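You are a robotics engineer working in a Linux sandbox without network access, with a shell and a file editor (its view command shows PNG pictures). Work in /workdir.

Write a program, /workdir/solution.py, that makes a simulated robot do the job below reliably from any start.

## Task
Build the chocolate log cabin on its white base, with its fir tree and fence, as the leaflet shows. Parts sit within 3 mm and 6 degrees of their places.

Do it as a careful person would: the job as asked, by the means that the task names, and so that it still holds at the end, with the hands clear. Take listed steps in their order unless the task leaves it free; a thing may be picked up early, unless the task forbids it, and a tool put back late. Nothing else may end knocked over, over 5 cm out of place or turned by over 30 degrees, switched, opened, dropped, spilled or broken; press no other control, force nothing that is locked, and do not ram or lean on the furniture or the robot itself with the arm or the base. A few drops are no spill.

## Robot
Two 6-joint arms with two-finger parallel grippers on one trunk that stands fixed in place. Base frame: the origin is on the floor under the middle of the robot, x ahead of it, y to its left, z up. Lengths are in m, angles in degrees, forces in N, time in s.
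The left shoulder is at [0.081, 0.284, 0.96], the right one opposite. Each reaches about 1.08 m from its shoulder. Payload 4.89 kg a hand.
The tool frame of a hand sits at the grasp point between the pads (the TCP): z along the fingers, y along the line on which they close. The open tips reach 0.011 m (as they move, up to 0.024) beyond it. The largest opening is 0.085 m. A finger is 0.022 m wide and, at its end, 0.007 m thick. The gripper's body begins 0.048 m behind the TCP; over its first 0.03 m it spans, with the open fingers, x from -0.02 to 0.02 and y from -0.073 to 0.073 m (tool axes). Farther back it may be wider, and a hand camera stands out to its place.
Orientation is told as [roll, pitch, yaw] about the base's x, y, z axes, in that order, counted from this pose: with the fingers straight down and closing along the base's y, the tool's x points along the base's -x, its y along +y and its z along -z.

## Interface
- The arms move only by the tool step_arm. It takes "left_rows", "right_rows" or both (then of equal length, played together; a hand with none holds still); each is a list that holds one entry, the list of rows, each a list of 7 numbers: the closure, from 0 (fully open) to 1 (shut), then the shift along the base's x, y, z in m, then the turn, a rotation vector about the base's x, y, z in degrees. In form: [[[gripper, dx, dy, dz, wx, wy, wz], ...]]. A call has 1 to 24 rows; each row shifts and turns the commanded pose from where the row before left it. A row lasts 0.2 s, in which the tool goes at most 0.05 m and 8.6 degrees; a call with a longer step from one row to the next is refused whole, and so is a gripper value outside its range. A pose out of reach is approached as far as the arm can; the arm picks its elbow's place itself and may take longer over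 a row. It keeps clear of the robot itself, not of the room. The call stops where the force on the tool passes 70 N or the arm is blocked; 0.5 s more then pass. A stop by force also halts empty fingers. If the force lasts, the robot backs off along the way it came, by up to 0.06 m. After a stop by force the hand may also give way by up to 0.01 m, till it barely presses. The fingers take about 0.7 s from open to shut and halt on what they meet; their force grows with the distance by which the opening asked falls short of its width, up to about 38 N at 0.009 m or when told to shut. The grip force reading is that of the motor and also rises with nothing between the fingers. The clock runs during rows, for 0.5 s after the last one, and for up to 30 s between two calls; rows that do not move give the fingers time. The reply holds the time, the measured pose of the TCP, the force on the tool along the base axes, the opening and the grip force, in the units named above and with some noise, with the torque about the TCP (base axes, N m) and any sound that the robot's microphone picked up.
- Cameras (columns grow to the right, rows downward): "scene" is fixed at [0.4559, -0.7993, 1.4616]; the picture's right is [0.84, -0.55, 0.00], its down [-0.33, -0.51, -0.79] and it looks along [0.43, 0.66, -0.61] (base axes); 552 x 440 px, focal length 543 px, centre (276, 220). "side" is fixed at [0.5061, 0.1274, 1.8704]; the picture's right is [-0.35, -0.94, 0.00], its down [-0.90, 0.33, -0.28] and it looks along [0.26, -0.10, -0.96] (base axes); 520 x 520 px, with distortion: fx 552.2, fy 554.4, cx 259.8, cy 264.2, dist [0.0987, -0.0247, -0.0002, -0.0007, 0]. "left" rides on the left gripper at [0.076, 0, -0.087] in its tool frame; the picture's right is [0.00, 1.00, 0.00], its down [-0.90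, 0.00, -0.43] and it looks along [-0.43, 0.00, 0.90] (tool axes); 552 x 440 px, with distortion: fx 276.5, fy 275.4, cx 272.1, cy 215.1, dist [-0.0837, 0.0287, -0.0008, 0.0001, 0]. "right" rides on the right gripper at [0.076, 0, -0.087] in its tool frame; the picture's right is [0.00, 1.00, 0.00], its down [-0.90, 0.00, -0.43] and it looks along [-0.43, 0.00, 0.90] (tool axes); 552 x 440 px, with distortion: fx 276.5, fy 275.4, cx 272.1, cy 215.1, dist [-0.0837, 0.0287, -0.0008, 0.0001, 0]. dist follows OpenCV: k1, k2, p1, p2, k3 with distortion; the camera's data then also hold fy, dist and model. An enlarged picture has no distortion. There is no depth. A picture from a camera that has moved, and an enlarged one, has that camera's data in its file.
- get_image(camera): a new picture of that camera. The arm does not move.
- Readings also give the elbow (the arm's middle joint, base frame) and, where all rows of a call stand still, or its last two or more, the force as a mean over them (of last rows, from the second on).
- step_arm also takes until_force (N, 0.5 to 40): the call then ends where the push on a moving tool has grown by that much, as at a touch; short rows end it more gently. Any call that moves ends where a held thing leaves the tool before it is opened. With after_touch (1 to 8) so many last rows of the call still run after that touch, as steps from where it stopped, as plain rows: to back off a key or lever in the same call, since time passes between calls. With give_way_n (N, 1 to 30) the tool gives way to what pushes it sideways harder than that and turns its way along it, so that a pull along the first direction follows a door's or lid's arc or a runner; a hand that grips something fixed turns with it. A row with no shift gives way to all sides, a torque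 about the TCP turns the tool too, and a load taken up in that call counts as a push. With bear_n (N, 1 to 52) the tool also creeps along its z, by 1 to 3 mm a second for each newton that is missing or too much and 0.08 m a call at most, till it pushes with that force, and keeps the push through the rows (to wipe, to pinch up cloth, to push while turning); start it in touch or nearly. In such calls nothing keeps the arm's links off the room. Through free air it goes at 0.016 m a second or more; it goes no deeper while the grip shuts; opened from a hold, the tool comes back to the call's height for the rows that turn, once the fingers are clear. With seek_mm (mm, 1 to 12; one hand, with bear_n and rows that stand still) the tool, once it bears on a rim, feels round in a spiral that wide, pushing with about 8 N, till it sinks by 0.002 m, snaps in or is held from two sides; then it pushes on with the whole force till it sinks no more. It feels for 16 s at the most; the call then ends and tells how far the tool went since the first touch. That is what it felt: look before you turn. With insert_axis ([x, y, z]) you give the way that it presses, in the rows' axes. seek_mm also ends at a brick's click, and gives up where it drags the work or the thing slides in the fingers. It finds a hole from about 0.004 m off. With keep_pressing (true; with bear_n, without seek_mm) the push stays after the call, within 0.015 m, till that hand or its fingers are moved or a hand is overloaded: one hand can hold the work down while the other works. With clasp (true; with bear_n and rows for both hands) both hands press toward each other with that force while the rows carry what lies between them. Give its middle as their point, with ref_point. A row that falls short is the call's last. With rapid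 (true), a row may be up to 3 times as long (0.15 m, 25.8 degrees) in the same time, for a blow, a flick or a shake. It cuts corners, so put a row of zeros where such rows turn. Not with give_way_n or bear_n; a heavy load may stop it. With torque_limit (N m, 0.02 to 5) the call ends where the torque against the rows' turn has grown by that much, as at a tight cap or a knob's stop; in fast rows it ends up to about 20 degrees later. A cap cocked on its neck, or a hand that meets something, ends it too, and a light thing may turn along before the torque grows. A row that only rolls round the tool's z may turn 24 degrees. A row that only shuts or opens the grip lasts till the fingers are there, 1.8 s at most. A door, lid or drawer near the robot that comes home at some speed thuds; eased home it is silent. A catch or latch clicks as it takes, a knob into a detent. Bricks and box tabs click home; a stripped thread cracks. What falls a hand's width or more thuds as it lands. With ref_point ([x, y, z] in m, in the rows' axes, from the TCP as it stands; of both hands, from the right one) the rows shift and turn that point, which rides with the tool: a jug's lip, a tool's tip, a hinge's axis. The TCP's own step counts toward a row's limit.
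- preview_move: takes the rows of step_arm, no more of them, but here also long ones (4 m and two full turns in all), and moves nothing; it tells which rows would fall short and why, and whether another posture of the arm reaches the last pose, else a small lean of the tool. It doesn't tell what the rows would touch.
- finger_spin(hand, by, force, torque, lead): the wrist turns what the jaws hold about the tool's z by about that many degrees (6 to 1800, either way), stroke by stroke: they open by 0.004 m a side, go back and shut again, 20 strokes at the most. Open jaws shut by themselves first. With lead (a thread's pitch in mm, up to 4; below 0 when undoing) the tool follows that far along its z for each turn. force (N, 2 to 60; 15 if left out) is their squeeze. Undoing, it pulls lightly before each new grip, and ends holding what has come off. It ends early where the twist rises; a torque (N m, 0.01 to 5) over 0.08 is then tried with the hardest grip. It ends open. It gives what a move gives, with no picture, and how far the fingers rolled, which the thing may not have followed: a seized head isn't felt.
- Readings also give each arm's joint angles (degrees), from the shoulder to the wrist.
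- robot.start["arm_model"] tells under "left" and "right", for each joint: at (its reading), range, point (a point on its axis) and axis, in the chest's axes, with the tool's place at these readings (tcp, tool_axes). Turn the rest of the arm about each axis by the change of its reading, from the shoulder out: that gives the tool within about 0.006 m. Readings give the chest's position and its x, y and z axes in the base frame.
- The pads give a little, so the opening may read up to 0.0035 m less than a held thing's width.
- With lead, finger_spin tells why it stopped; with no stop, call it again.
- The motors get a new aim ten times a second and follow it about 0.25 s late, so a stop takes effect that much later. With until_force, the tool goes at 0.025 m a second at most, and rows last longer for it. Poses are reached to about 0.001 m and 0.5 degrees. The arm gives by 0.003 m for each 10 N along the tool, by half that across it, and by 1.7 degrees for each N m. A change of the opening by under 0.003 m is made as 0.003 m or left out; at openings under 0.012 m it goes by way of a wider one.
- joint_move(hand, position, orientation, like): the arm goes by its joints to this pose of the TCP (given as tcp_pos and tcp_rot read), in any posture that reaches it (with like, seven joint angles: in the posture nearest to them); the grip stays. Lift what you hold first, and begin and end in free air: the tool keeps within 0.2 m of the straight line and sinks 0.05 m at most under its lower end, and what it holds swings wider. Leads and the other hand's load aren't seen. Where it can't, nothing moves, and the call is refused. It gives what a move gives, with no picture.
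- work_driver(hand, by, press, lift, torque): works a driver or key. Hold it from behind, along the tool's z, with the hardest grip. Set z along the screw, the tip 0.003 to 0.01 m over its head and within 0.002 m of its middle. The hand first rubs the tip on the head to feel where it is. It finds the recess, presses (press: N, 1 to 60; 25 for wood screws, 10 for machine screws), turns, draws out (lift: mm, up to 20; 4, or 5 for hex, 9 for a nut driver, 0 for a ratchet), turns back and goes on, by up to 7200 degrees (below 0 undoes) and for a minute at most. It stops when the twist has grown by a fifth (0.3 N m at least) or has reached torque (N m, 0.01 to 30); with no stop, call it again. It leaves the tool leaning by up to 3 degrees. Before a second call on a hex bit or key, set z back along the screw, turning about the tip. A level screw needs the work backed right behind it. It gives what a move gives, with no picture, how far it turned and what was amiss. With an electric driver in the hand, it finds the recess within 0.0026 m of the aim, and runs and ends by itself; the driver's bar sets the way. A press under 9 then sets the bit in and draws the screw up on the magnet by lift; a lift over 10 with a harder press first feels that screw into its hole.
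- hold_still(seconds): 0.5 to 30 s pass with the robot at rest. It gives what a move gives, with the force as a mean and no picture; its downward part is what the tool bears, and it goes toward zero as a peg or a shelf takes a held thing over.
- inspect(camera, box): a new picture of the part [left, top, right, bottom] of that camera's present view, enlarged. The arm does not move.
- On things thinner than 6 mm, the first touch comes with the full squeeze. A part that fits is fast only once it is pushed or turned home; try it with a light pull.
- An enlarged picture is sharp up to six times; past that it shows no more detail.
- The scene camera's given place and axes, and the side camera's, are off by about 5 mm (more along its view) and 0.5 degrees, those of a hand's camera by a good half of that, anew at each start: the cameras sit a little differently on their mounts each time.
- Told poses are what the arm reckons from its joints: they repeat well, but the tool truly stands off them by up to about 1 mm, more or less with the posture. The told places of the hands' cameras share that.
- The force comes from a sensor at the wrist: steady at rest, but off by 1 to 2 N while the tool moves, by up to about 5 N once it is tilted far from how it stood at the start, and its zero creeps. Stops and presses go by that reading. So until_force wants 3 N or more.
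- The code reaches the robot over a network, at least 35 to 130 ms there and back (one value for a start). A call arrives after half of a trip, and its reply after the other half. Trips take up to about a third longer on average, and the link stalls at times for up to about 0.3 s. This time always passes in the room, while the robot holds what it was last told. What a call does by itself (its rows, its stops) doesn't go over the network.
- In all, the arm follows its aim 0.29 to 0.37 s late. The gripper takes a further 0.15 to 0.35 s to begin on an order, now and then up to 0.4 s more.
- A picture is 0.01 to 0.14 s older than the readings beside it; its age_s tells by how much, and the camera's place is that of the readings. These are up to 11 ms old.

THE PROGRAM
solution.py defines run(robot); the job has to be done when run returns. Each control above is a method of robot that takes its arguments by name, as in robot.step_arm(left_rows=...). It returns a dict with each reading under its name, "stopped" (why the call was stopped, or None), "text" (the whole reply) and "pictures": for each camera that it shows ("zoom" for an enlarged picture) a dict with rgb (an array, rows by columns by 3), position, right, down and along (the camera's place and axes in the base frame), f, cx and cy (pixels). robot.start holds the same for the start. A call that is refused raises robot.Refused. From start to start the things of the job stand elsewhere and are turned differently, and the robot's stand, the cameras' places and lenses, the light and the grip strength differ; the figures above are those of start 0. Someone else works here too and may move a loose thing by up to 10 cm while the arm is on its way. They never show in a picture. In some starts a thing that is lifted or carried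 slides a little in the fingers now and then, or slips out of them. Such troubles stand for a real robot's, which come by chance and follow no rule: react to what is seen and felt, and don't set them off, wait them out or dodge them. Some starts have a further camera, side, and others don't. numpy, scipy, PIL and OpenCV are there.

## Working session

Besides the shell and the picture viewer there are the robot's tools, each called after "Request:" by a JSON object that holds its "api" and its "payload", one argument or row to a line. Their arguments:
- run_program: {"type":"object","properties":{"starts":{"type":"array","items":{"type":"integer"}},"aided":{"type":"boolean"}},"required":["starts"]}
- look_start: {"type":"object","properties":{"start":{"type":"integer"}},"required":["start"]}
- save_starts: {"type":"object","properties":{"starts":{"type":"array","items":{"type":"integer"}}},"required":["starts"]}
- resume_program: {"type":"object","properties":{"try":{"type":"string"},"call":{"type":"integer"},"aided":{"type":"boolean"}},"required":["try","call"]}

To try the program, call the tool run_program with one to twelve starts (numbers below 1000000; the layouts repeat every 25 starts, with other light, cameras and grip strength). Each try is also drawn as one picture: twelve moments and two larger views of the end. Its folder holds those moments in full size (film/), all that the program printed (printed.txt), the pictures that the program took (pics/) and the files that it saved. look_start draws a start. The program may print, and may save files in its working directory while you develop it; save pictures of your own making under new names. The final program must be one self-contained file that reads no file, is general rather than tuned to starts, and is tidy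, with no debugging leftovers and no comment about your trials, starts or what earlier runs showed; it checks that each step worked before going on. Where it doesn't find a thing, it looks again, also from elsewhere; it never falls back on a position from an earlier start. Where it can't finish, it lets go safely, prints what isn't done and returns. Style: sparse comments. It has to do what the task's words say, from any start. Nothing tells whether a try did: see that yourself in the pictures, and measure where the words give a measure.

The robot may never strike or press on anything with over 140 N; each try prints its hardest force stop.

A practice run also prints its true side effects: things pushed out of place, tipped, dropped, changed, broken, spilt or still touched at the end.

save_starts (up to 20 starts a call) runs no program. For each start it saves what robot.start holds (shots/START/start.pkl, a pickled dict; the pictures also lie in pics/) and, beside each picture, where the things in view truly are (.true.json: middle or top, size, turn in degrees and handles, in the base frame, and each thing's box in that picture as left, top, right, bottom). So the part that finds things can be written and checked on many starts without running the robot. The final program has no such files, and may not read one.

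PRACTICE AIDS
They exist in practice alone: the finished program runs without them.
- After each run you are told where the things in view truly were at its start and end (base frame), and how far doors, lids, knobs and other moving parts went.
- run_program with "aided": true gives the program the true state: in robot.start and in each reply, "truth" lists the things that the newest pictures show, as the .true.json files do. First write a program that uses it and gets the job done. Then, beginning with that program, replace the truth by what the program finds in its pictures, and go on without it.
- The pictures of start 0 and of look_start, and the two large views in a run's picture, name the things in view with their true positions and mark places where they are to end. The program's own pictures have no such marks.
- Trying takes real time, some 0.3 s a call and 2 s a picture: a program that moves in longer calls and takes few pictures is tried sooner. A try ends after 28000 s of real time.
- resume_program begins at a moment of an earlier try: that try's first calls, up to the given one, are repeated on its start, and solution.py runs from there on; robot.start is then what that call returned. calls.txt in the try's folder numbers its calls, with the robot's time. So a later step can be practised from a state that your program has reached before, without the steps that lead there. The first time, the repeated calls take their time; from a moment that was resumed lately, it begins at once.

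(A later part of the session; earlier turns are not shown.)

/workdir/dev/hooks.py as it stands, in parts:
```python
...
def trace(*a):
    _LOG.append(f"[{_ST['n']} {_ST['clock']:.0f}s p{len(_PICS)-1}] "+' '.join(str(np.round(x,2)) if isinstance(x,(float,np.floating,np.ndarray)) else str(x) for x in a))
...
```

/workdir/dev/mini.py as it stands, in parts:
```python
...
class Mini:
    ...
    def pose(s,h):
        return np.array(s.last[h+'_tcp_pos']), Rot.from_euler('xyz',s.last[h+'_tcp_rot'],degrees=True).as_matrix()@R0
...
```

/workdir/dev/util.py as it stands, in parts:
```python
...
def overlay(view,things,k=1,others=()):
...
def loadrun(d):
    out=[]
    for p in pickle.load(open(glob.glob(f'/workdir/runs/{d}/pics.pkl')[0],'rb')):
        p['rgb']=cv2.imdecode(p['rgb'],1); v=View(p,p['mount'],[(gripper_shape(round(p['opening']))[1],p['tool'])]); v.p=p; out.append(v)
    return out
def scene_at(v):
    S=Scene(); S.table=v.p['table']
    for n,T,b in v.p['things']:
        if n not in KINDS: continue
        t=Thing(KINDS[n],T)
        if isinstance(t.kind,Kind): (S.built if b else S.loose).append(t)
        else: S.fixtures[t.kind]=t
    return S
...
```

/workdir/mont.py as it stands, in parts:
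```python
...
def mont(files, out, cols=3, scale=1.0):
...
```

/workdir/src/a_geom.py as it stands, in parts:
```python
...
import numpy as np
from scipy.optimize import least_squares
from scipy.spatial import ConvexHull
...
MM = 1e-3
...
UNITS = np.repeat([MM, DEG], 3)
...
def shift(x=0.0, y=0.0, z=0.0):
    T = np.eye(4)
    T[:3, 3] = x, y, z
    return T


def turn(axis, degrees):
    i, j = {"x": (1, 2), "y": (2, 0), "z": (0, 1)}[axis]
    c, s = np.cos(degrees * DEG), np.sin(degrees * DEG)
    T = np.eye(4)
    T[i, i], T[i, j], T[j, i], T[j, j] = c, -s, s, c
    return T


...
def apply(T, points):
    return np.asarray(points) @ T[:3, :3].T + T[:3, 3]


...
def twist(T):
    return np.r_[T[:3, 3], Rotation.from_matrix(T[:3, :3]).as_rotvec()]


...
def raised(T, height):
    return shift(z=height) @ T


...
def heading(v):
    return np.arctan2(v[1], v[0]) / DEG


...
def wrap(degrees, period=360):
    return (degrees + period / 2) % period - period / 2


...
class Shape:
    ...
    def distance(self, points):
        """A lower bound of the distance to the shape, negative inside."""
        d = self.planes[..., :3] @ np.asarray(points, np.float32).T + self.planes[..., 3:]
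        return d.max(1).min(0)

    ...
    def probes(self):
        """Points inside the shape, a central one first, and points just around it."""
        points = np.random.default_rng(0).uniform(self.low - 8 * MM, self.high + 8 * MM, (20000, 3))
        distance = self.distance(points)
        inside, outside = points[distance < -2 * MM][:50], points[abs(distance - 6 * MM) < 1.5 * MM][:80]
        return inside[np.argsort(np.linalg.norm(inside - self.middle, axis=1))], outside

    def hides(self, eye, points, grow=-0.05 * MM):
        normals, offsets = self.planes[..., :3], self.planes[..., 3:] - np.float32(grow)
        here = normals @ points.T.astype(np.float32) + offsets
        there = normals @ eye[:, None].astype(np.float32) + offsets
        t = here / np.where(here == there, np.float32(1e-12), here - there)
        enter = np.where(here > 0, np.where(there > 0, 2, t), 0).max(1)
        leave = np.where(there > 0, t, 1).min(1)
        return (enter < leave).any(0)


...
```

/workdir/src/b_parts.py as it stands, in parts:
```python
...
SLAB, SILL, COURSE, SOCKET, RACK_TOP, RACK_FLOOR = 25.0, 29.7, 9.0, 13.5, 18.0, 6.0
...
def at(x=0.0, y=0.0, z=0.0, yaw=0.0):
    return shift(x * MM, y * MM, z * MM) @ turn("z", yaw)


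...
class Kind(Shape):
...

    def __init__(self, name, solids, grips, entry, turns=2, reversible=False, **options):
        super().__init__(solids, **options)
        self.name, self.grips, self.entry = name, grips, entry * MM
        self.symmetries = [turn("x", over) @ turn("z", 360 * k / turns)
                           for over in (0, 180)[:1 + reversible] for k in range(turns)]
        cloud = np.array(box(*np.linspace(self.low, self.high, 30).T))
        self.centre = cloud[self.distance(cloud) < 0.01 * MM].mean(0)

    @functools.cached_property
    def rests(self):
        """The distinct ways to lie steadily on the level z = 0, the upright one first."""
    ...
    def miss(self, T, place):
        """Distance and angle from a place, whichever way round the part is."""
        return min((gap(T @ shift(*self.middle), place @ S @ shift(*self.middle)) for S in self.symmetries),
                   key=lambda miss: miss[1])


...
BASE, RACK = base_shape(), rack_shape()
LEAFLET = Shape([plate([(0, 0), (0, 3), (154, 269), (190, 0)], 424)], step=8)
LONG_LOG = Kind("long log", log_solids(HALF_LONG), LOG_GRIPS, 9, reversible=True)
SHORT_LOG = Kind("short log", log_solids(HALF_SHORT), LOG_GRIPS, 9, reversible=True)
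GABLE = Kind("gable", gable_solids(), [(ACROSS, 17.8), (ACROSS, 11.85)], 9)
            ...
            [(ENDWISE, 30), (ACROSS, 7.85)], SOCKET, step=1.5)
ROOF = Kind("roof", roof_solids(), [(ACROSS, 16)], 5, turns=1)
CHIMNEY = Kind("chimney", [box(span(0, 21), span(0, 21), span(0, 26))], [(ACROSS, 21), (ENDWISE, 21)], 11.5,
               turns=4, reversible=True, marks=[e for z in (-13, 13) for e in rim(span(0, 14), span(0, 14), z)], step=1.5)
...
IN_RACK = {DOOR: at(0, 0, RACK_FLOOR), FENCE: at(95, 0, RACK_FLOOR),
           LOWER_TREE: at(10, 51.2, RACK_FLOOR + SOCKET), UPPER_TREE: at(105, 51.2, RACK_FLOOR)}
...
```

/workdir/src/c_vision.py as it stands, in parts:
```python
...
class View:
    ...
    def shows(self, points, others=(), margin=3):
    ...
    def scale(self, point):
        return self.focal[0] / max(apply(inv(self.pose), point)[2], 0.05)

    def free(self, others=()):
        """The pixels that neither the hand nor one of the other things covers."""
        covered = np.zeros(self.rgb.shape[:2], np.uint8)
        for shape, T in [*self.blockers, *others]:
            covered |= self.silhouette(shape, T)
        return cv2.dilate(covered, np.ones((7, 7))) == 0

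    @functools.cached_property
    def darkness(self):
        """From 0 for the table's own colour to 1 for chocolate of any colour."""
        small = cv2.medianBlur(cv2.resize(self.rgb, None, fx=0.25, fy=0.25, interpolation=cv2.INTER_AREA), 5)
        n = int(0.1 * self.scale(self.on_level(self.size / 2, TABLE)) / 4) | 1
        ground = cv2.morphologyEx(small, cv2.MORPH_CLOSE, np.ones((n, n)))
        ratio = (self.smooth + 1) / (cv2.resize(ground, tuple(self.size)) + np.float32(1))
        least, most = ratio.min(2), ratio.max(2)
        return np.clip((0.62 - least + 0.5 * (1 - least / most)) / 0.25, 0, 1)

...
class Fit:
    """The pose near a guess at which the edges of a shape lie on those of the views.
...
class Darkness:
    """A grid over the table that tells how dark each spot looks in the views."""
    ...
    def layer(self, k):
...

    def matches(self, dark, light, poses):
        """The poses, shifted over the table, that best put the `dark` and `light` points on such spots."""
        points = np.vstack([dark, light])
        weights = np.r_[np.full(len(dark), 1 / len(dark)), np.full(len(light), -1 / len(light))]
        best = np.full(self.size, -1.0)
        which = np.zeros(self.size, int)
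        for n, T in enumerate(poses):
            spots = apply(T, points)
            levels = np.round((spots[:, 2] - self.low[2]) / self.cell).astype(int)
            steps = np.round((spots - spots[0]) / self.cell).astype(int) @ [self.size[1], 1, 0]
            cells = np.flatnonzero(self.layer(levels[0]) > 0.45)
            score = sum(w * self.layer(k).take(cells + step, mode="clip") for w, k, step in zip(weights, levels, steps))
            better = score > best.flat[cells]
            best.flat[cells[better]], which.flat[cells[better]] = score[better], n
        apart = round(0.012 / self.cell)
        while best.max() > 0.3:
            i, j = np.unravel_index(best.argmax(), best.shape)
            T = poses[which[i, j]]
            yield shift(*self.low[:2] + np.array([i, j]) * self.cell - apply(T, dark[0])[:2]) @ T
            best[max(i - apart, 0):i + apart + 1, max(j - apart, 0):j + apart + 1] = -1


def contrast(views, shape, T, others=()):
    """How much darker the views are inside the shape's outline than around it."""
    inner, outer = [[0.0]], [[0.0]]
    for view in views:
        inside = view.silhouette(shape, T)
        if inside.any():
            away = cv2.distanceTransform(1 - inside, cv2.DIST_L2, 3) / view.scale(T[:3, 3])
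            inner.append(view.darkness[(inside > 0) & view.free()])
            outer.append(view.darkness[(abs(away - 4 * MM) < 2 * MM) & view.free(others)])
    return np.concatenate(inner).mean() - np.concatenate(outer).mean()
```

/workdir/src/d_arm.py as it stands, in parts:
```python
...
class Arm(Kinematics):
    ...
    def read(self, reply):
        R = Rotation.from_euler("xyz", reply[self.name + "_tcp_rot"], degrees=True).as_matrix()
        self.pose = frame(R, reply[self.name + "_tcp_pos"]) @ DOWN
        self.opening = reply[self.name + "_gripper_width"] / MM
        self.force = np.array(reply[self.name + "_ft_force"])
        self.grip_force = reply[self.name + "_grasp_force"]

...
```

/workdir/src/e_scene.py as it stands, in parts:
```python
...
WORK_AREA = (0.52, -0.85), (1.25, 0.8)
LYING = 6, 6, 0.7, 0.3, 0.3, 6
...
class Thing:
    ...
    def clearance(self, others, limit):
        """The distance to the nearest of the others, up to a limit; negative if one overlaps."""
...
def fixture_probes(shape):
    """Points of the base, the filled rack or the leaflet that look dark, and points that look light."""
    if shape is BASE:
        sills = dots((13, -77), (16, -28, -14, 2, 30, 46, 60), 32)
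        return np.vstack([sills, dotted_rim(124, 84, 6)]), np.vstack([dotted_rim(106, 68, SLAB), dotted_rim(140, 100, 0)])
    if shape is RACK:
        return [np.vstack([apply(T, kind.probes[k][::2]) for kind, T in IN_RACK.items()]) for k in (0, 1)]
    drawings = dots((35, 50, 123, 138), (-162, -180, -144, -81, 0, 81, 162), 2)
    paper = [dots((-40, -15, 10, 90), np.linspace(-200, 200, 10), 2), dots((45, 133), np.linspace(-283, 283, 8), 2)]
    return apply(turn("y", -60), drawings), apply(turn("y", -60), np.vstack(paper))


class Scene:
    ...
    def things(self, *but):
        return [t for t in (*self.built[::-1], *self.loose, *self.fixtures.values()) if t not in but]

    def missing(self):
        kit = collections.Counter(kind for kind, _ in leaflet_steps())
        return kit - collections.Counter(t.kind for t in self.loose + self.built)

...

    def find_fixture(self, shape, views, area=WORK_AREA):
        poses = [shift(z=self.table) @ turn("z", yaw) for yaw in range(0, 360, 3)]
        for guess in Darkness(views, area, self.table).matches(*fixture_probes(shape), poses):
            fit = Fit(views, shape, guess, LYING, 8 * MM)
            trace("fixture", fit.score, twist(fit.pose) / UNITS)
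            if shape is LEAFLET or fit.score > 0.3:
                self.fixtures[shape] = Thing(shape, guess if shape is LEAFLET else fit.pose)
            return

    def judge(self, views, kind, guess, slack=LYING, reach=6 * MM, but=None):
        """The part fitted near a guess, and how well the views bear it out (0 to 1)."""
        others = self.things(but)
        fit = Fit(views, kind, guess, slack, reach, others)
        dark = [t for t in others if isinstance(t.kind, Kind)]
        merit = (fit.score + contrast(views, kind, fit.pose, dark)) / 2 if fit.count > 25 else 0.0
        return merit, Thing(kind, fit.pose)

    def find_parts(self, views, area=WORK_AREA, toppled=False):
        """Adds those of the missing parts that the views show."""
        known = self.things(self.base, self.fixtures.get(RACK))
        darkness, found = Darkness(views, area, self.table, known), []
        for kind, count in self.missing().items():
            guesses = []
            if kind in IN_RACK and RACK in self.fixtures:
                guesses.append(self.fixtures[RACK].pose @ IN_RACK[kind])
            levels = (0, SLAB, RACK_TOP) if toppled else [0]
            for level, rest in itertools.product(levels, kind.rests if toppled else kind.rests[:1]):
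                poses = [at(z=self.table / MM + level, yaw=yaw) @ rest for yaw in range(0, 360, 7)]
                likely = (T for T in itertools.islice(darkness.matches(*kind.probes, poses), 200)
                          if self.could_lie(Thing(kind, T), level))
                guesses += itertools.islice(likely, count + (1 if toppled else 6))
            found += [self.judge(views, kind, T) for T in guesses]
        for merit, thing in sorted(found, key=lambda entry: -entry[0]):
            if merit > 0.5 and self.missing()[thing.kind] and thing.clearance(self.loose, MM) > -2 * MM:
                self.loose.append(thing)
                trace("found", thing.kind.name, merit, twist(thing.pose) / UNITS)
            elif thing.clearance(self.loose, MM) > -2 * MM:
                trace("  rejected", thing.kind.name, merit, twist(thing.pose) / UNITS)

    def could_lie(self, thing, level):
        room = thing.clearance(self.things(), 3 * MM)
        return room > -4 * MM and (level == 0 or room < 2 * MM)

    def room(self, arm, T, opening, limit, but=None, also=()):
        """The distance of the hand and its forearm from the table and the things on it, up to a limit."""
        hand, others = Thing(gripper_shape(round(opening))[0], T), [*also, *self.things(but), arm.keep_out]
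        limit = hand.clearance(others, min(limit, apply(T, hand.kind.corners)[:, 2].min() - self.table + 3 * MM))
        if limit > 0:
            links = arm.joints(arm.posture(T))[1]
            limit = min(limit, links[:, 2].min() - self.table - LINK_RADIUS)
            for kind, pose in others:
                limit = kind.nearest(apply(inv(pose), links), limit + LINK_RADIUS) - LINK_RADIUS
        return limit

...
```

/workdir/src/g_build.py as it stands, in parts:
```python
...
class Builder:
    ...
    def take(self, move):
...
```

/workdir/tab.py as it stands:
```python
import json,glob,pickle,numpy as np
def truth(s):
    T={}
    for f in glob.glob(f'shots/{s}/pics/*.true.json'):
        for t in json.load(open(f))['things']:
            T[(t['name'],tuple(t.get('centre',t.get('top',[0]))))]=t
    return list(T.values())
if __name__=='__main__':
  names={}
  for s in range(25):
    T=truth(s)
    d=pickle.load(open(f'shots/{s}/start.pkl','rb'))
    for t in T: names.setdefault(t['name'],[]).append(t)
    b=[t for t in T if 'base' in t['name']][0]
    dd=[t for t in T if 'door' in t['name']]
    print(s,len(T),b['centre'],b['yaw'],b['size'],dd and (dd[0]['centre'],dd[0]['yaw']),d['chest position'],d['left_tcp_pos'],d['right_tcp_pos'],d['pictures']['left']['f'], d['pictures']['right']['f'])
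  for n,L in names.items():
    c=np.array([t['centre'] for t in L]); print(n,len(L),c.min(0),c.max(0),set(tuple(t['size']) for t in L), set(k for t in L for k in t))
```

View /workdir/tmp/a.png

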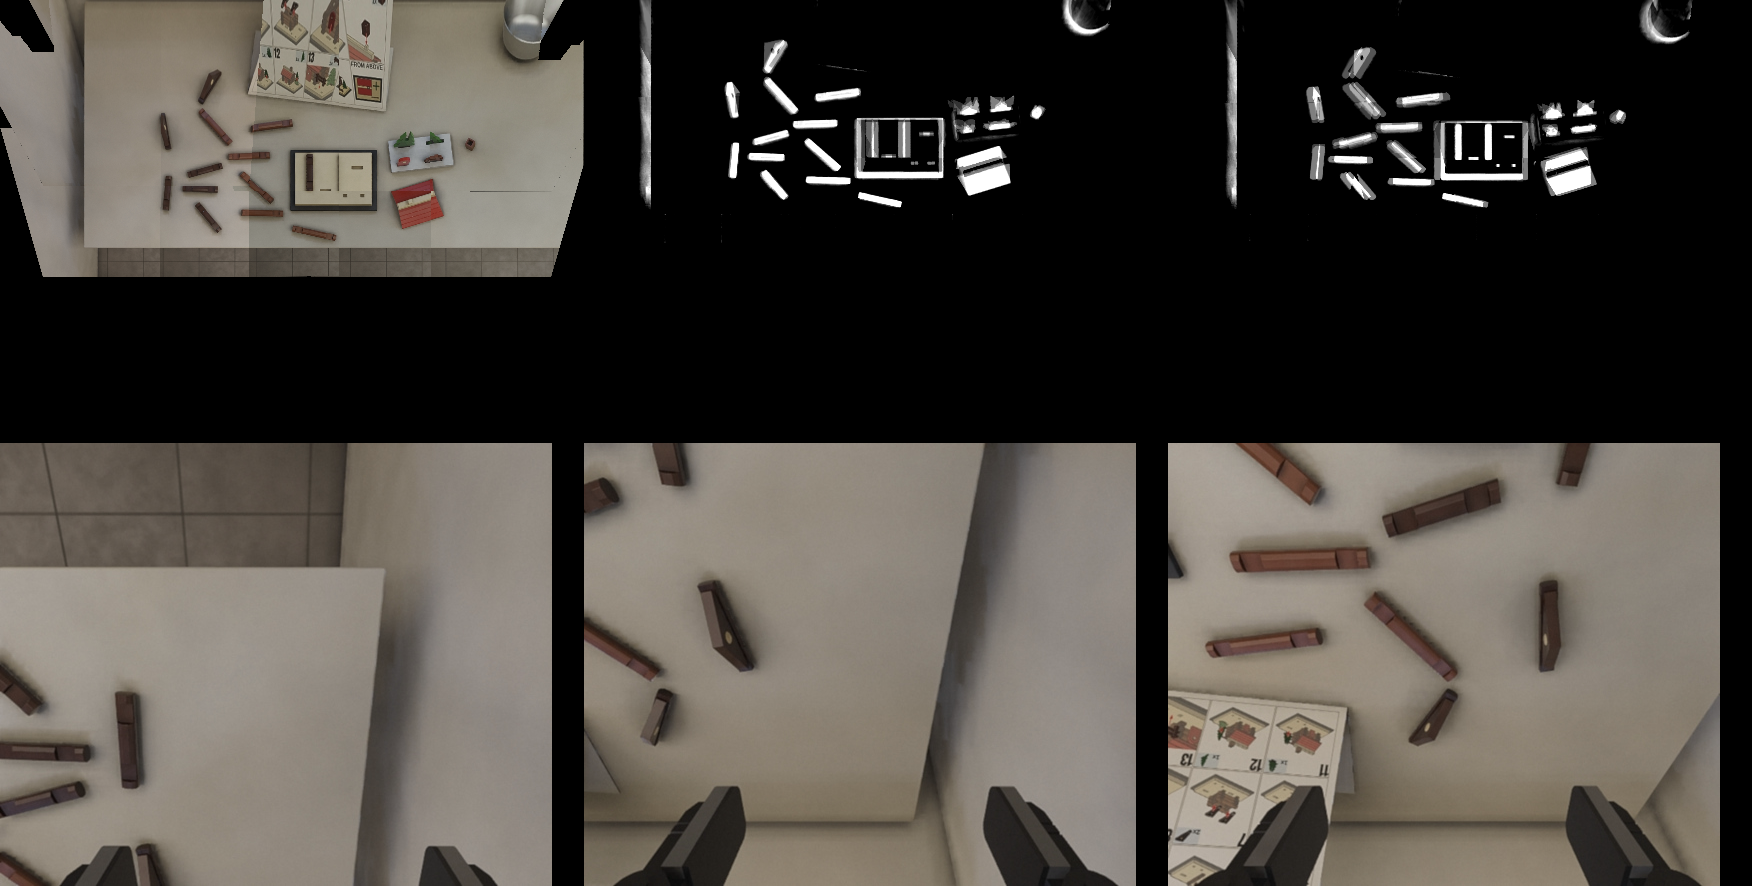

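```bash
cd /workdir && python3 - <<'E'
p='src/c_vision.py'; s=open(p).read()
a=s.index('    def matches('); b=s.index('def contrast(')
s=s[:a]+'''    def along(self, points, cells, anchor):
        """The mean darkness of the points when they are shifted so that the anchor is over each cell."""
        levels = np.round((points[:, 2] - self.low[2]) / self.cell).astype(int)
        steps = np.round((points - anchor) / self.cell).astype(int) @ [self.size[1], 1, 0]
        return np.mean([self.layer(k).take(cells + step, mode="clip") for k, step in zip(levels, steps) if k >= 0], 0)

    def matches(self, dark, light, poses):
        """The poses, shifted over the table, that put the `dark` and `light` points on such spots; best first."""
        best, which = np.zeros(self.size, np.float32), np.zeros(self.size, int)
        for n, T in enumerate(poses):
            anchor = apply(T, dark[0])
            cells = np.flatnonzero(self.layer(round((anchor[2] - self.low[2]) / self.cell)) > 0.45)
            score = self.along(apply(T, dark), cells, anchor) - self.along(apply(T, light), cells, anchor)
            better = score > best.flat[cells]
            best.flat[cells[better]], which.flat[cells[better]] = score[better], n
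        while best.max() > 0.12:
            cell = np.unravel_index(best.argmax(), best.shape)
            T = poses[which[cell]]
            self.last = best.max()
            yield shift(*self.low[:2] + np.array(cell) * self.cell - apply(T, dark[0])[:2]) @ T
            taken = np.round(cell + 0.8 * (dark - dark[0]) @ T[:2, :3].T / self.cell).astype(np.int32)
            outline = cv2.convexHull(taken[:, ::-1].copy())
            cv2.fillConvexPoly(best, outline, 0)
            cv2.polylines(best, [outline], True, 0, 3)


'''+s[b:]
open(p,'w').write(s)
E
cat > t16.py <<'E'
from t9 import *
import time
V=loadrun(sys.argv[1]); M={v.p['cam']:v.p['mount'] for v in V}
S=scene_at(V[28]); S.loose=[]; W=V[:10]
for v in W: v.pose=v.told@M[v.p['cam']]
D=Darkness(W,WORK_AREA,S.table,[S.fixtures[LEAFLET]])
for kind in (LONG_LOG,SHORT_LOG,GABLE,ROOF,CHIMNEY):
    poses = [at(z=S.table / MM, yaw=yaw) @ kind.rests[0] for yaw in range(0, 360, 7)]
    print(kind.name,[(round(D.last,2),int(T[0,3]*1000),int(T[1,3]*1000),int(S.could_lie(Thing(kind,T),0))) for T in itertools.islice(D.matches(*kind.probes,poses),10)])
t=time.time(); S.find_parts(W); print(time.time()-t)
E
python3 t16.py 008_start4 | sed 's/np.float..//g; s/array//g'
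```

```text
long log [((0.69), 650, -86, 1), ((0.68), 759, 347, 1), ((0.66), 780, 235, 1), ((0.65), 877, 107, 1), ((0.65), 696, 229, 1), ((0.65), 711, 67, 1), ((0.64), 835, 251, 1), ((0.64), 964, 38, 1), ((0.64), 726, -244, 0), ((0.64), 962, 204, 1)]
short log [((0.7), 772, 349, 1), ((0.69), 697, 228, 1), ((0.69), 781, 248, 1), ((0.67), 840, 239, 1), ((0.67), 729, -229, 0), ((0.64), 709, 83, 1), ((0.64), 652, -75, 1), ((0.64), 877, 119, 1), ((0.62), 797, 93, 1), ((0.62), 969, 52, 1)]
gable [((0.8), 654, -73, 1), ((0.73), 643, -114, 1), ((0.72), 709, 81, 1), ((0.68), 778, 253, 1), ((0.68), 721, -71, 0), ((0.66), 723, -227, 0), ((0.65), 705, 45, 1), ((0.64), 724, -143, 0), ((0.63), 872, -452, 0), ((0.63), 833, 237, 1)]
roof [((0.46), 647, -112, 1), ((0.46), 714, -177, 0), ((0.46), 721, -238, 0), ((0.44), 714, -81, 0), ((0.44), 702, 68, 1), ((0.43), 716, -420, 1), ((0.42), 818, -163, 0), ((0.41), 676, 214, 1), ((0.41), 653, -57, 1), ((0.41), 766, 232, 1)]
chimney [((0.81), 661, -37, 1), ((0.77), 639, -141, 1), ((0.76), 706, 11, 1), ((0.73), 711, 119, 1), ((0.7), 749, 42, 1), ((0.7), 658, -52, 1), ((0.7), 643, -121, 1), ((0.69), 821, 124, 1), ((0.69), 648, -93, 1), ((0.69), 810, 344, 1)]
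found long log 0.71 [651.19 -88.2  750.46   0.03  -0.08  77.44]
found lower tree half 0.7 [ 907.23 -357.38  760.47    0.02   -0.29  -83.63]
found door 0.68 [ 854.3  -353.52  746.5    -0.26   -0.62  -83.42]
found long log 0.65 [709.75  64.75 749.38   0.23   0.02 -91.66]
found long log 0.64 [967.26  37.31 750.31   0.05  -0.03  97.53]
found fence 0.64 [ 865.29 -448.88  747.28   -0.06   -0.67  -83.57]
found short log 0.64 [838.04 236.65 749.98   0.06   0.05 -74.56]
found long log 0.64 [879.97 104.22 749.36  -0.11   0.04  91.74]
found upper tree half 0.63 [ 918.11 -453.05  746.73   -0.07   -0.59  -84.32]
found short log 0.63 [780.37 250.4  750.09  -0.03  -0.04  88.03]
found long log 0.63 [786.72  81.86 749.31  -0.1    0.07  48.83]
found short log 0.61 [770.17 346.65 749.04   0.07   0.14  -5.32]
found short log 0.57 [ 696.98  226.81  749.45    0.02   -0.11 -139.99]
found long log 0.52 [963.97 206.35 749.59   0.07   0.21  42.5 ]
  rejected short log 0.41 [952.97 355.22 749.4    0.06  -0.02   6.99]
  rejected door 0.35 [728.42 -27.17 741.02  -0.01   0.14 169.4 ]
  rejected long log 0.32 [ 941.12  350.94  750.33   -0.03    0.09 -169.82]
  rejected fence 0.27 [ 740.18 -437.53  741.28    0.1    -0.05  -72.62]
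  rejected fence 0.22 [ 727.11 -466.33  740.75    0.08    0.04 -168.96]
  rejected roof 0.14 [ 716.69 -420.06  740.8    -0.1     0.02 -115.47]
  rejected roof 0.11 [674.45 215.15 740.59   0.02  -0.03  39.78]
  rejected roof 0.07 [ 647.49 -113.26  740.87   -0.03    0.03   77.66]
  rejected roof 0.02 [ 655.63  -56.24  740.97    0.06    0.03 -100.38]
5.289064168930054
```

```bash
cd /workdir && python3 - <<'E'
p='src/a_geom.py'; s=open(p).read()
a=s.index('    @functools.cached_property\n    def probes'); b=s.index('    def hides(')
s=s[:a]+s[b:]
open(p,'w').write(s)
p='src/b_parts.py'; s=open(p).read()
s=s.replace('''        self.centre = cloud[self.distance(cloud) < 0.01 * MM].mean(0)
''','''        cloud = cloud[self.distance(cloud) < 0.01 * MM]
        self.centre = cloud.mean(0)
        dark = cloud[(self.distance(cloud) < -MM) & (abs(cloud[:, 1]) >= white_ridge * MM)]
        dark = np.random.default_rng(0).permutation(dark)[:60]
        self.dark_points = dark[np.argsort(np.linalg.norm(dark - self.centre, axis=1))]
''').replace('reversible=False, **options','reversible=False, white_ridge=0, **options').replace('5, turns=1)','5, turns=1, white_ridge=14)')
open(p,'w').write(s)

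p='src/c_vision.py'; s=open(p).read()
a=s.index('    def along('); b=s.index('def contrast(')
s=s[:a]+'''    def blobs(self, z):
        """Numbers the dark patches at a height, each with its surroundings; 0 is bare."""
        dark = ndimage.binary_opening(self.layer(round((z - self.low[2]) / self.cell)) > 0.55, np.ones((2, 2)))
        away, nearest = ndimage.distance_transform_edt(~dark, return_indices=True)
        return np.where(away * self.cell < 0.012, ndimage.label(dark)[0][tuple(nearest)], 0)

    def mean(self, points, cells):
        """The mean darkness of the points, shifted over the table to each of the cells."""
        levels = np.round((points[:, 2] - self.low[2]) / self.cell).astype(int)
        steps = np.round(points / self.cell).astype(int) @ [self.size[1], 1, 0]
        return np.mean([self.layer(k).take(cells + step, mode="clip") for k, step in zip(levels, steps)], axis=0)

    def matches(self, dark, light, regions, step, count=1):
        """For each region, the shifts and turns on the table that best put `dark` and `light` points on such spots."""
        cells = np.flatnonzero(regions)
        yaws = np.arange(0, 360, step)
        turns = [turn("z", yaw) @ shift(*-dark[0, :2]) for yaw in yaws]
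        inside = np.array([self.mean(apply(T, dark), cells) for T in turns])
        scores = inside - 0.6 * np.array([self.mean(apply(T, light), cells) for T in turns])
        for region in range(1, regions.max() + 1):
            here = np.flatnonzero(regions.flat[cells] == region)
            left = scores[:, here]
            for _ in range(count):
                n, k = np.unravel_index(left.argmax(), left.shape)
                if inside[n, here[k]] > 0.6 and left[n, k] > 0.3:
                    yield shift(*self.low[:2] + np.multiply(divmod(cells[here[k]], self.size[1]), self.cell)) @ turns[n]
                left[abs(wrap(yaws - yaws[n])) < 40] = -1


def surroundings(corners):
    """Points on the ground just around something."""
    ways = np.array([turn("z", yaw)[:3, 0] for yaw in range(10, 360, 20)])
    points = corners[(ways @ corners.T).argmax(1)] + 7 * MM * ways
    points[:, 2] = corners[:, 2].min()
    return np.vstack([share * points + (1 - share) * np.roll(points, 1, axis=0) for share in (0.25, 0.75)])


'''+s[b:]
open(p,'w').write(s)
p='src/a_geom.py'; s=open(p).read()
s=s.replace('from scipy.optimize','from scipy import ndimage\nfrom scipy.optimize'); open(p,'w').write(s)

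p='src/e_scene.py'; s=open(p).read()
s=s.replace('''        return [np.vstack([apply(T, kind.probes[k][::2]) for kind, T in IN_RACK.items()]) for k in (0, 1)]
''','''        return (np.vstack([apply(T, kind.dark_points[::3]) for kind, T in IN_RACK.items()]),
                np.vstack([surroundings(apply(T, kind.corners))[::2] for kind, T in IN_RACK.items()]))
''')
a=s.index('    def find_fixture('); b=s.index('    def room(')
s=s[:a]+'''    def find_fixture(self, shape, views, area=WORK_AREA):
        darkness, (dark, light) = Darkness(views, area, self.table), fixture_probes(shape)
        level = shift(z=self.table)
        anywhere = np.minimum(darkness.blobs(self.table + dark[0, 2]), 1)
        for T in darkness.matches(apply(level, dark), apply(level, light), anywhere, 3):
            fit = Fit(views, shape, T @ level, LYING, 8 * MM)
            trace("fixture", fit.score, twist(fit.pose) / UNITS)
            if shape is LEAFLET or fit.score > 0.25:
                self.fixtures[shape] = Thing(shape, T @ level if shape is LEAFLET else fit.pose)

    def judge(self, views, kind, guess, slack=LYING, reach=6 * MM, but=None):
        """How well the views bear out a part near a guess (0 to 1), and the part as fitted."""
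        others, middle = self.things(but), apply(guess, kind.middle)
        worth = [v.shows(apply(guess, kind.corners)).mean() ** 3 * v.scale(middle) for v in views]
        views = [views[k] for k in np.argsort(worth)[::-1][:3] if worth[k] > 0.3 * max(worth)]
        fit = Fit(views, kind, guess, slack, reach, others)
        if fit.count < 25:
            return 0.0, Thing(kind, guess)
        alone = [Fit([v], kind, fit.pose, (1, 1, 1, 0.3, 0.3, 0.5), 1.2 * MM, others) for v in views]
        sharp = np.average([f.score for f in alone], weights=[f.count + 1 for f in alone])
        dark = contrast(views, kind, fit.pose, [t for t in others if isinstance(t.kind, Kind)])
        self.dbg = sharp, dark
        return (sharp + dark) / 2, Thing(kind, fit.pose)

    def find_parts(self, views, area=WORK_AREA, toppled=False):
        """Adds those of the missing parts that the views show."""
        if RACK in self.fixtures:
            self.accept([self.judge(views, kind, self.fixtures[RACK].pose @ T)
                         for kind, T in IN_RACK.items() if self.missing()[kind]])
        for least in 0.62, 0.55, 0.5:
            self.accept([self.judge(views, *guess) for guess in self.guesses(views, area, toppled)], least)

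    def guesses(self, views, area, toppled):
        darkness = Darkness(views, area, self.table, self.things(self.base, self.fixtures.get(RACK)))
        for level in (0, SLAB * MM, RACK_TOP * MM) if toppled else [0]:
            blobs = darkness.blobs(self.table + level + 7 * MM)
            for kind in self.missing():
                for rest in kind.rests if toppled else kind.rests[:1]:
                    rest, tried = raised(rest, self.table + level), []
                    around = surroundings(apply(rest, kind.corners))
                    for T in darkness.matches(apply(rest, kind.dark_points), around, blobs, 7, 2):
                        room = Thing(kind, T @ rest).clearance(self.things(), 3 * MM)
                        if -4 * MM < room < (2 * MM if level else 1) and all(
                                np.dot(kind.miss(T @ rest, other), (1 / MM, 1)) > 20 for other in tried):
                            tried.append(T @ rest)
                            yield kind, T @ rest

    def accept(self, found, least=0.5):
        for merit, thing in sorted(found, key=lambda entry: -entry[0]):
            if merit > least and self.missing()[thing.kind] and thing.clearance(self.loose, MM) > -2 * MM:
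                self.loose.append(thing)
                trace("found", thing.kind.name, merit, thing.middle / MM, heading(thing.pose[:, 0]), thing.pose[2, :3])

'''+s[b:]
open(p,'w').write(s)
E
cat > t16.py <<'E'
from t9 import *
import time,dev.util as U
U.trace=lambda *a:0
for d in sys.argv[1:]:
    V=loadrun(d); M={v.p['cam']:v.p['mount'] for v in V}
    i=next(i for i,v in enumerate(V) if len(v.p['things'])>3)
    S=scene_at(V[i]); S.loose=[]; W=[v for v in V[:i] if not v.p['things']][-10:]
    for v in W: v.pose=v.told@M[v.p['cam']]
    J=[]; j=S.judge
    def judge(*a,**k):
        r=j(*a,**k); J.append((*r,S.dbg)); return r
    S.judge=judge
    t=time.time(); S.find_parts(W); print(d,round(time.time()-t,1),len(J),{k.name:n for k,n in S.missing().items()})
    for p in S.loose:
        me=[x for x in J if x[1] is p][0]; riv=sorted([x for x in J if x[1] is not p and x[1].clearance([p],MM)<-2*MM and (x[1].kind is not p.kind or p.kind.miss(x[1].pose,p.pose)[1]>5)],key=lambda x:-x[0])[:2]
        print('  ',p.kind.name,np.round(me[2],2),[(x[1].kind.name,np.round(x[2],2)) for x in riv])
    print('   free',sorted([(round(x[0],2),x[1].kind.name) for x in J if x[1].clearance(S.loose,MM)>-2*MM])[-3:])
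E
python3 t16.py 008_start4 | sed 's/np.float..//g; s/array//g'
```

```text
008_start4 7.8 119 {}
   lower tree half [0.56 0.87] []
   door [0.53 0.83] []
   upper tree half [0.56 0.8 ] []
   fence [0.48 0.83] []
   long log [0.54 0.91] [('short log', ([0.48, 0.89])), ('gable', ([0.37, 0.84]))]
   short log [0.45 0.88] [('gable', ([0.3 , 0.77])), ('long log', ([0.32, 0.72]))]
   long log [0.43 0.88] [('short log', ([0.39, 0.81])), ('gable', ([0.29, 0.72]))]
   roof [0.56 0.76] [('chimney', ([0.22, 0.42])), ('long log', ([0.16, 0.48]))]
   long log [0.44 0.87] [('short log', ([0.37, 0.8 ])), ('gable', ([0.17, 0.64]))]
   long log [0.47 0.83] [('short log', ([0.42, 0.77])), ('short log', ([0.41, 0.76]))]
   short log [0.44 0.85] [('gable', ([0.25, 0.76])), ('long log', ([0.32, 0.67]))]
   short log [0.36 0.85] [('long log', ([0.26, 0.69])), ('long log', ([0.26, 0.69]))]
   long log [0.41 0.79] [('short log', ([0.37, 0.71])), ('short log', ([0.37, 0.71]))]
   short log [0.45 0.74] [('gable', ([0.26, 0.8 ])), ('gable', ([0.26, 0.8 ]))]
   long log [0.35 0.81] [('short log', ([0.31, 0.76])), ('short log', ([0.31, 0.76]))]
   gable [0.44 0.71] [('short log', ([0.25, 0.55])), ('short log', ([0.25, 0.55]))]
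   gable [0.42 0.7 ] [('short log', ([0.21, 0.61])), ('short log', ([0.21, 0.61]))]
   chimney [0.26 0.74] []
   free [((0.68), 'upper tree half'), ((0.71), 'lower tree half'), ((0.72), 'long log')]
```

```bash
cd /workdir && grep -v "rejected\|base 0" runs/008_start4/trace.txt | tail -n +105 | cut -c1-130 | grep -v "down\|eased" | head -70; python3 - <<'E'
from dev.util import *
V=loadrun('008_start4')
print(V[57].p['truth'])
mont([bgr(V[57]),bgr(V[58]),bgr(V[29]),overlay(V[31],[(LONG_LOG,V[31].p['tool']@V[33-1].p['load'][1])]),bgr(V[32]),bgr(V[54])],'tmp/a.png',3)
E
```

```text
[242 342s p74]   refit 0.48 [ 0.12 -0.21  0.14  0.    0.04 -0.05]
[244 345s p74]   shut -0.3 24.6 [-0.6 -0.6  0. ] [-0.04  0.    0.15 -0.    0.14 -0.  ]
[246 348s p75]   load 0.38 263 [-0.3   0.    1.39 -0.01 -0.32 -0.02] 17.5 20.7
[249 351s p77]   load 0.38 263 [ 0.18  0.08 -0.35  0.03  0.23 -0.02] 17.5 20.2
[254 357s p77]   above [ 0.33  0.41 11.13 -0.11 -0.03  0.03] [ 0.  -0.2  0. ]
[255 358s p77]   touch [ 0.22 -0.71  7.56  0.49 -0.34  0.03] [-0.3 -0.1  1.1]
[260 363s p79]   seated 0.39 768 [-0.04  1.11  4.3  -4.48 -4.68  0.36]
[260 363s p79] MOVE 6 short log left 10.3 0 True [838.06 236.62 749.96] 9.0 [ 3.5  0.  -0. ]
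[264 372s p80]   refit 0.67 [ 0.28 -0.47 -0.47  0.1  -0.15 -0.14]
[271 381s p81]   refit 0.55 [-0.97 -0.15 -0.38  0.1  -0.15 -0.01]
[273 384s p81]   shut -0.3 22.1 [-0.7  1.2  0.4] [ 0.72 -0.   -0.04  0.   -0.17 -0.  ]
[275 386s p82]   load 0.46 245 [-0.68  0.04  0.91  0.13 -0.53  0.1 ] 17.5 21.2
[278 390s p84]   load 0.45 246 [ 0.13 -0.01 -0.14 -0.04 -0.02  0.01] 17.5 22.1
[283 395s p84]   above [ 0.27 -0.19 11.49  0.07 -0.02  0.22] [ 0.3 -0.1 -0.7]
[284 397s p84]   touch [-0.46 -0.09  7.    0.07  0.08  0.22] [0.4 1.  1.7]
[289 401s p86]   seated 0.24 552 [ 2.02  0.99  1.36 -2.21  1.15 -0.88]
[289 401s p86] MOVE 7 short log left 12.13 0 True [780.37 250.43 750.09] 18.0 [1.04 0.   0.28]
[292 407s p87]   refit 0.67 [ 0.73 -0.5  -0.25 -0.1   0.09 -0.33]
[299 415s p88]   refit 0.59 [-0.04 -0.09 -0.43 -0.05  0.06 -0.04]
[301 418s p88]   shut -0.3 23.5 [-1.   0.4  0.2] [ 0.3  -0.   -0.5  -0.    0.26 -0.  ]
[303 420s p89]   load 0.41 223 [-0.21  0.09  0.82  0.05  0.49  0.15] 17.5 23.8
[307 431s p91]   load 0.38 221 [ 1.1  -0.03  0.06  0.04 -1.59  0.02] 17.5 23.9
[309 434s p91]   above [ 0.03 -0.17 10.99  0.05 -0.06 -0.05] [ 1.   1.2 -0.3]
[310 436s p91]   touch [ 0.09  0.23 -0.1   0.05  0.04 -0.05] [ 0.7 -0.1  1.5]
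[315 440s p93]   seated 0.41 610 [ 0.35  0.79 -1.32 -3.54 -1.32 -0.15]
[315 440s p93] MOVE 8 long log left 11.16 0 True [963.9  206.44 749.34] 9.0 [-0.  0.  0.]
[318 445s p94]   refit 0.64 [ 0.08 -0.49 -0.31 -0.03 -0.11 -0.12]
[325 453s p95]   refit 0.5 [-0.67 -0.22  0.25 -0.01 -0.07  0.05]
[327 457s p95]   shut -0.3 21.4 [1.  1.  0.1] [ 0.25 -0.   -0.07  0.   -0.34 -0.  ]
[329 459s p96]   load 0.46 252 [-0.18 -0.08  1.3  -0.17  1.6   0.18] 17.5 21.6
[333 468s p98]   load 0.35 269 [-0.14  0.01 -0.56 -0.02  2.91  0.  ] 17.5 22.1
[338 474s p98]   above [ 0.51 -0.58 10.82 -0.16  0.05  0.34] [-0.2  0.6 -0.6]
[339 476s p98]   touch [-0.2   0.14  5.12  0.24 -0.25 -0.13] [ 0.7 -0.3  0. ]
[344 481s p100]   seated 0.39 752 [ 0.53 -0.9   3.73  4.53  2.17  0.7 ]
[344 481s p100] MOVE 9 long log left 18.55 0 True [965.57  38.87 750.13] 36.0 [5.59 0.   0.55]
[347 488s p101]   refit 0.62 [ 0.42 -0.42 -0.78 -0.08 -0.   -0.23]
[354 496s p102]   refit 0.58 [-0.06 -0.23 -0.02 -0.06 -0.02  0.09]
[356 500s p102]   shut -0.3 23.7 [-0.1  0.1  0.7] [ 0.01  0.   -0.32  0.   -0.04 -0.  ]
[358 502s p103]   load 0.42 236 [-0.38  0.13  1.12  0.13  0.76  0.01] 17.5 24.5
[361 504s p105]   load 0.42 236 [ 1.19  0.06 -0.82  0.1  -1.95  0.1 ] 17.5 24.3
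[366 510s p105]   above [-0.07  0.18 10.26  0.3   0.06 -0.28] [0.1 0.4 4.7]
[367 512s p105]   touch [-0.37 -0.44  7.86 -0.02  0.06  0.16] [-1.5 -0.2 -1.8]
[372 516s p107]   seated 0.2 644 [-0.28  0.19  2.34 -0.53 -1.15 -0.57]
[372 516s p107] MOVE 10 gable left 6.78 0 True [952.15 353.23 763.64] 9.0 [-2.1  -0.   21.83]
[375 522s p108]   refit 0.57 [ 0.1  -0.27 -0.42 -0.03  0.08 -0.13]
[382 531s p109]   refit 0.54 [ 0.52  0.24 -0.24 -0.02 -0.05 -0.2 ]
[384 534s p109]   shut 0.35 24.9 [ 1.2  1.6 -0.8] [ 0.38  0.   -0.52 -0.   -0.01 -0.  ]
[386 536s p110]   load 0.45 111 [ 0.01  0.1  -0.1   0.04 -0.25  0.11] 11.8 24.8
[387 539s p110] STOPPED stopped in row 8 (left hand): the held thing left the tool; the commanded pose is now the measured one
[389 539s p112]   load 0.04 104 [-0.81  0.01 -0.75 -0.    1.47  0.01] 7.6 0.1
[394 547s p112]   above [-0.21 -0.04 10.79 -0.42  0.13 -0.4 ] [1.3 0.8 0.1]
[395 549s p112]   touch [-0.17  0.21 -3.32  0.27  0.23  0.13] [-0.9 -0.1  0.2]
[400 554s p114]   seated 0.19 584 [ 0.44 -1.62  0.19 -3.1  -0.4   0.51]
[833 1127s p294] END real 1203 cpu 75
[{'name': 'showpiece base', 'centre': [0.808, -0.15, 0.76], 'size': [0.26, 0.18, 0.039], 'yaw': -90.0, 'tilt': 0, 'foot_top_z': [0.74, 0.779]}, {'name': 'long chocolate log', 'centre': [0.836, -0.073, 0.792], 'size': [0.129, 0.018, 0.018], 'yaw': 0.0, 'tilt': 3, 'foot_top_z': [0.779, 0.805]}, {'name': 'long chocolate log', 'centre': [0.792, -0.117, 0.779], 'size': [0.129, 0.018, 0.018], 'yaw': 90.0, 'tilt': 0, 'foot_top_z': [0.771, 0.788]}, {'name': 'short chocolate log', 'centre': [0.697, 0.227, 0.749], 'size': [0.103, 0.018, 0.018], 'yaw': 40.0, 'tilt': 0, 'foot_top_z': [0.74, 0.758]}, {'name': 'short chocolate log', 'centre': [0.823, -0.163, 0.788], 'size': [0.103, 0.018, 0.018], 'yaw': 0.0, 'tilt':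 0, 'foot_top_z': [0.779, 0.797]}, {'name': 'long chocolate log', 'centre': [0.965, 0.206, 0.749], 'size': [0.129, 0.018, 0.018], 'yaw': -138.0, 'tilt': 0, 'foot_top_z': [0.74, 0.758]}, {'name': 'long chocolate log', 'centre': [0.787, 0.082, 0.749], 'size': [0.129, 0.018, 0.018], 'yaw': 49.0, 'tilt': 0, 'foot_top_z': [0.74, 0.758]}, {'name': 'short chocolate log', 'centre': [0.781, 0.251, 0.749], 'size': [0.103, 0.018, 0.018], 'yaw': -92.0, 'tilt': 0, 'foot_top_z': [0.74, 0.758]}, {'name': 'short chocolate log', 'centre': [0.839, 0.237, 0.749], 'size': [0.103, 0.018, 0.018], 'yaw': -75.0, 'tilt': 0, 'foot_top_z': [0.74, 0.758]}, {'name': 'long chocolate log', 'centre': [0.856, -0.117, 0.779], 'size': [0.129, 0.018, 0.018], 'yaw': -90.0, 'tilt': 0, 'foot_top_z': [0.771, 0.788]}, {'name': 'long chocolate log', 'centre': [0.968, 0.038, 0.749], 'size': [0.129, 0.018, 0.018], 'yaw': 98.0, 'tilt': 0, 'foot_top_z': [0.74, 0.758]}, {'name': 'chocolate gable', 'centre': [0.952, 0.353, 0.763], 'size': [0.103, 0.018, 0.046], 'yaw': 10.0, 'tilt': 0, 'foot_top_z': [0.74, 0.786]}, {'name': 'chocolate gable', 'centre': [1.082, 0.223, 0.763], 'size': [0.103, 0.018, 0.046], 'yaw': 148.0, 'tilt': 0, 'foot_top_z': [0.74, 0.786]}, {'name': 'chocolate roof', 'centre': [0.739, -0.401, 0.772], 'size': [0.132, 0.116, 0.065], 'yaw': 107.0, 'tilt': 0, 'foot_top_z': [0.74, 0.805]}, {'name': 'chocolate chimney', 'centre': [0.911, -0.561, 0.753], 'size': [0.021, 0.021, 0.026], 'yaw': -119.0, 'tilt': 0, 'foot_top_z': [0.74, 0.766]}, {'name': 'chocolate door piece', 'centre': [0.855, -0.354, 0.773], 'size': [0.03, 0.008, 0.055], 'yaw': -83.0, 'tilt': 0, 'foot_top_z': [0.746, 0.801]}]
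```

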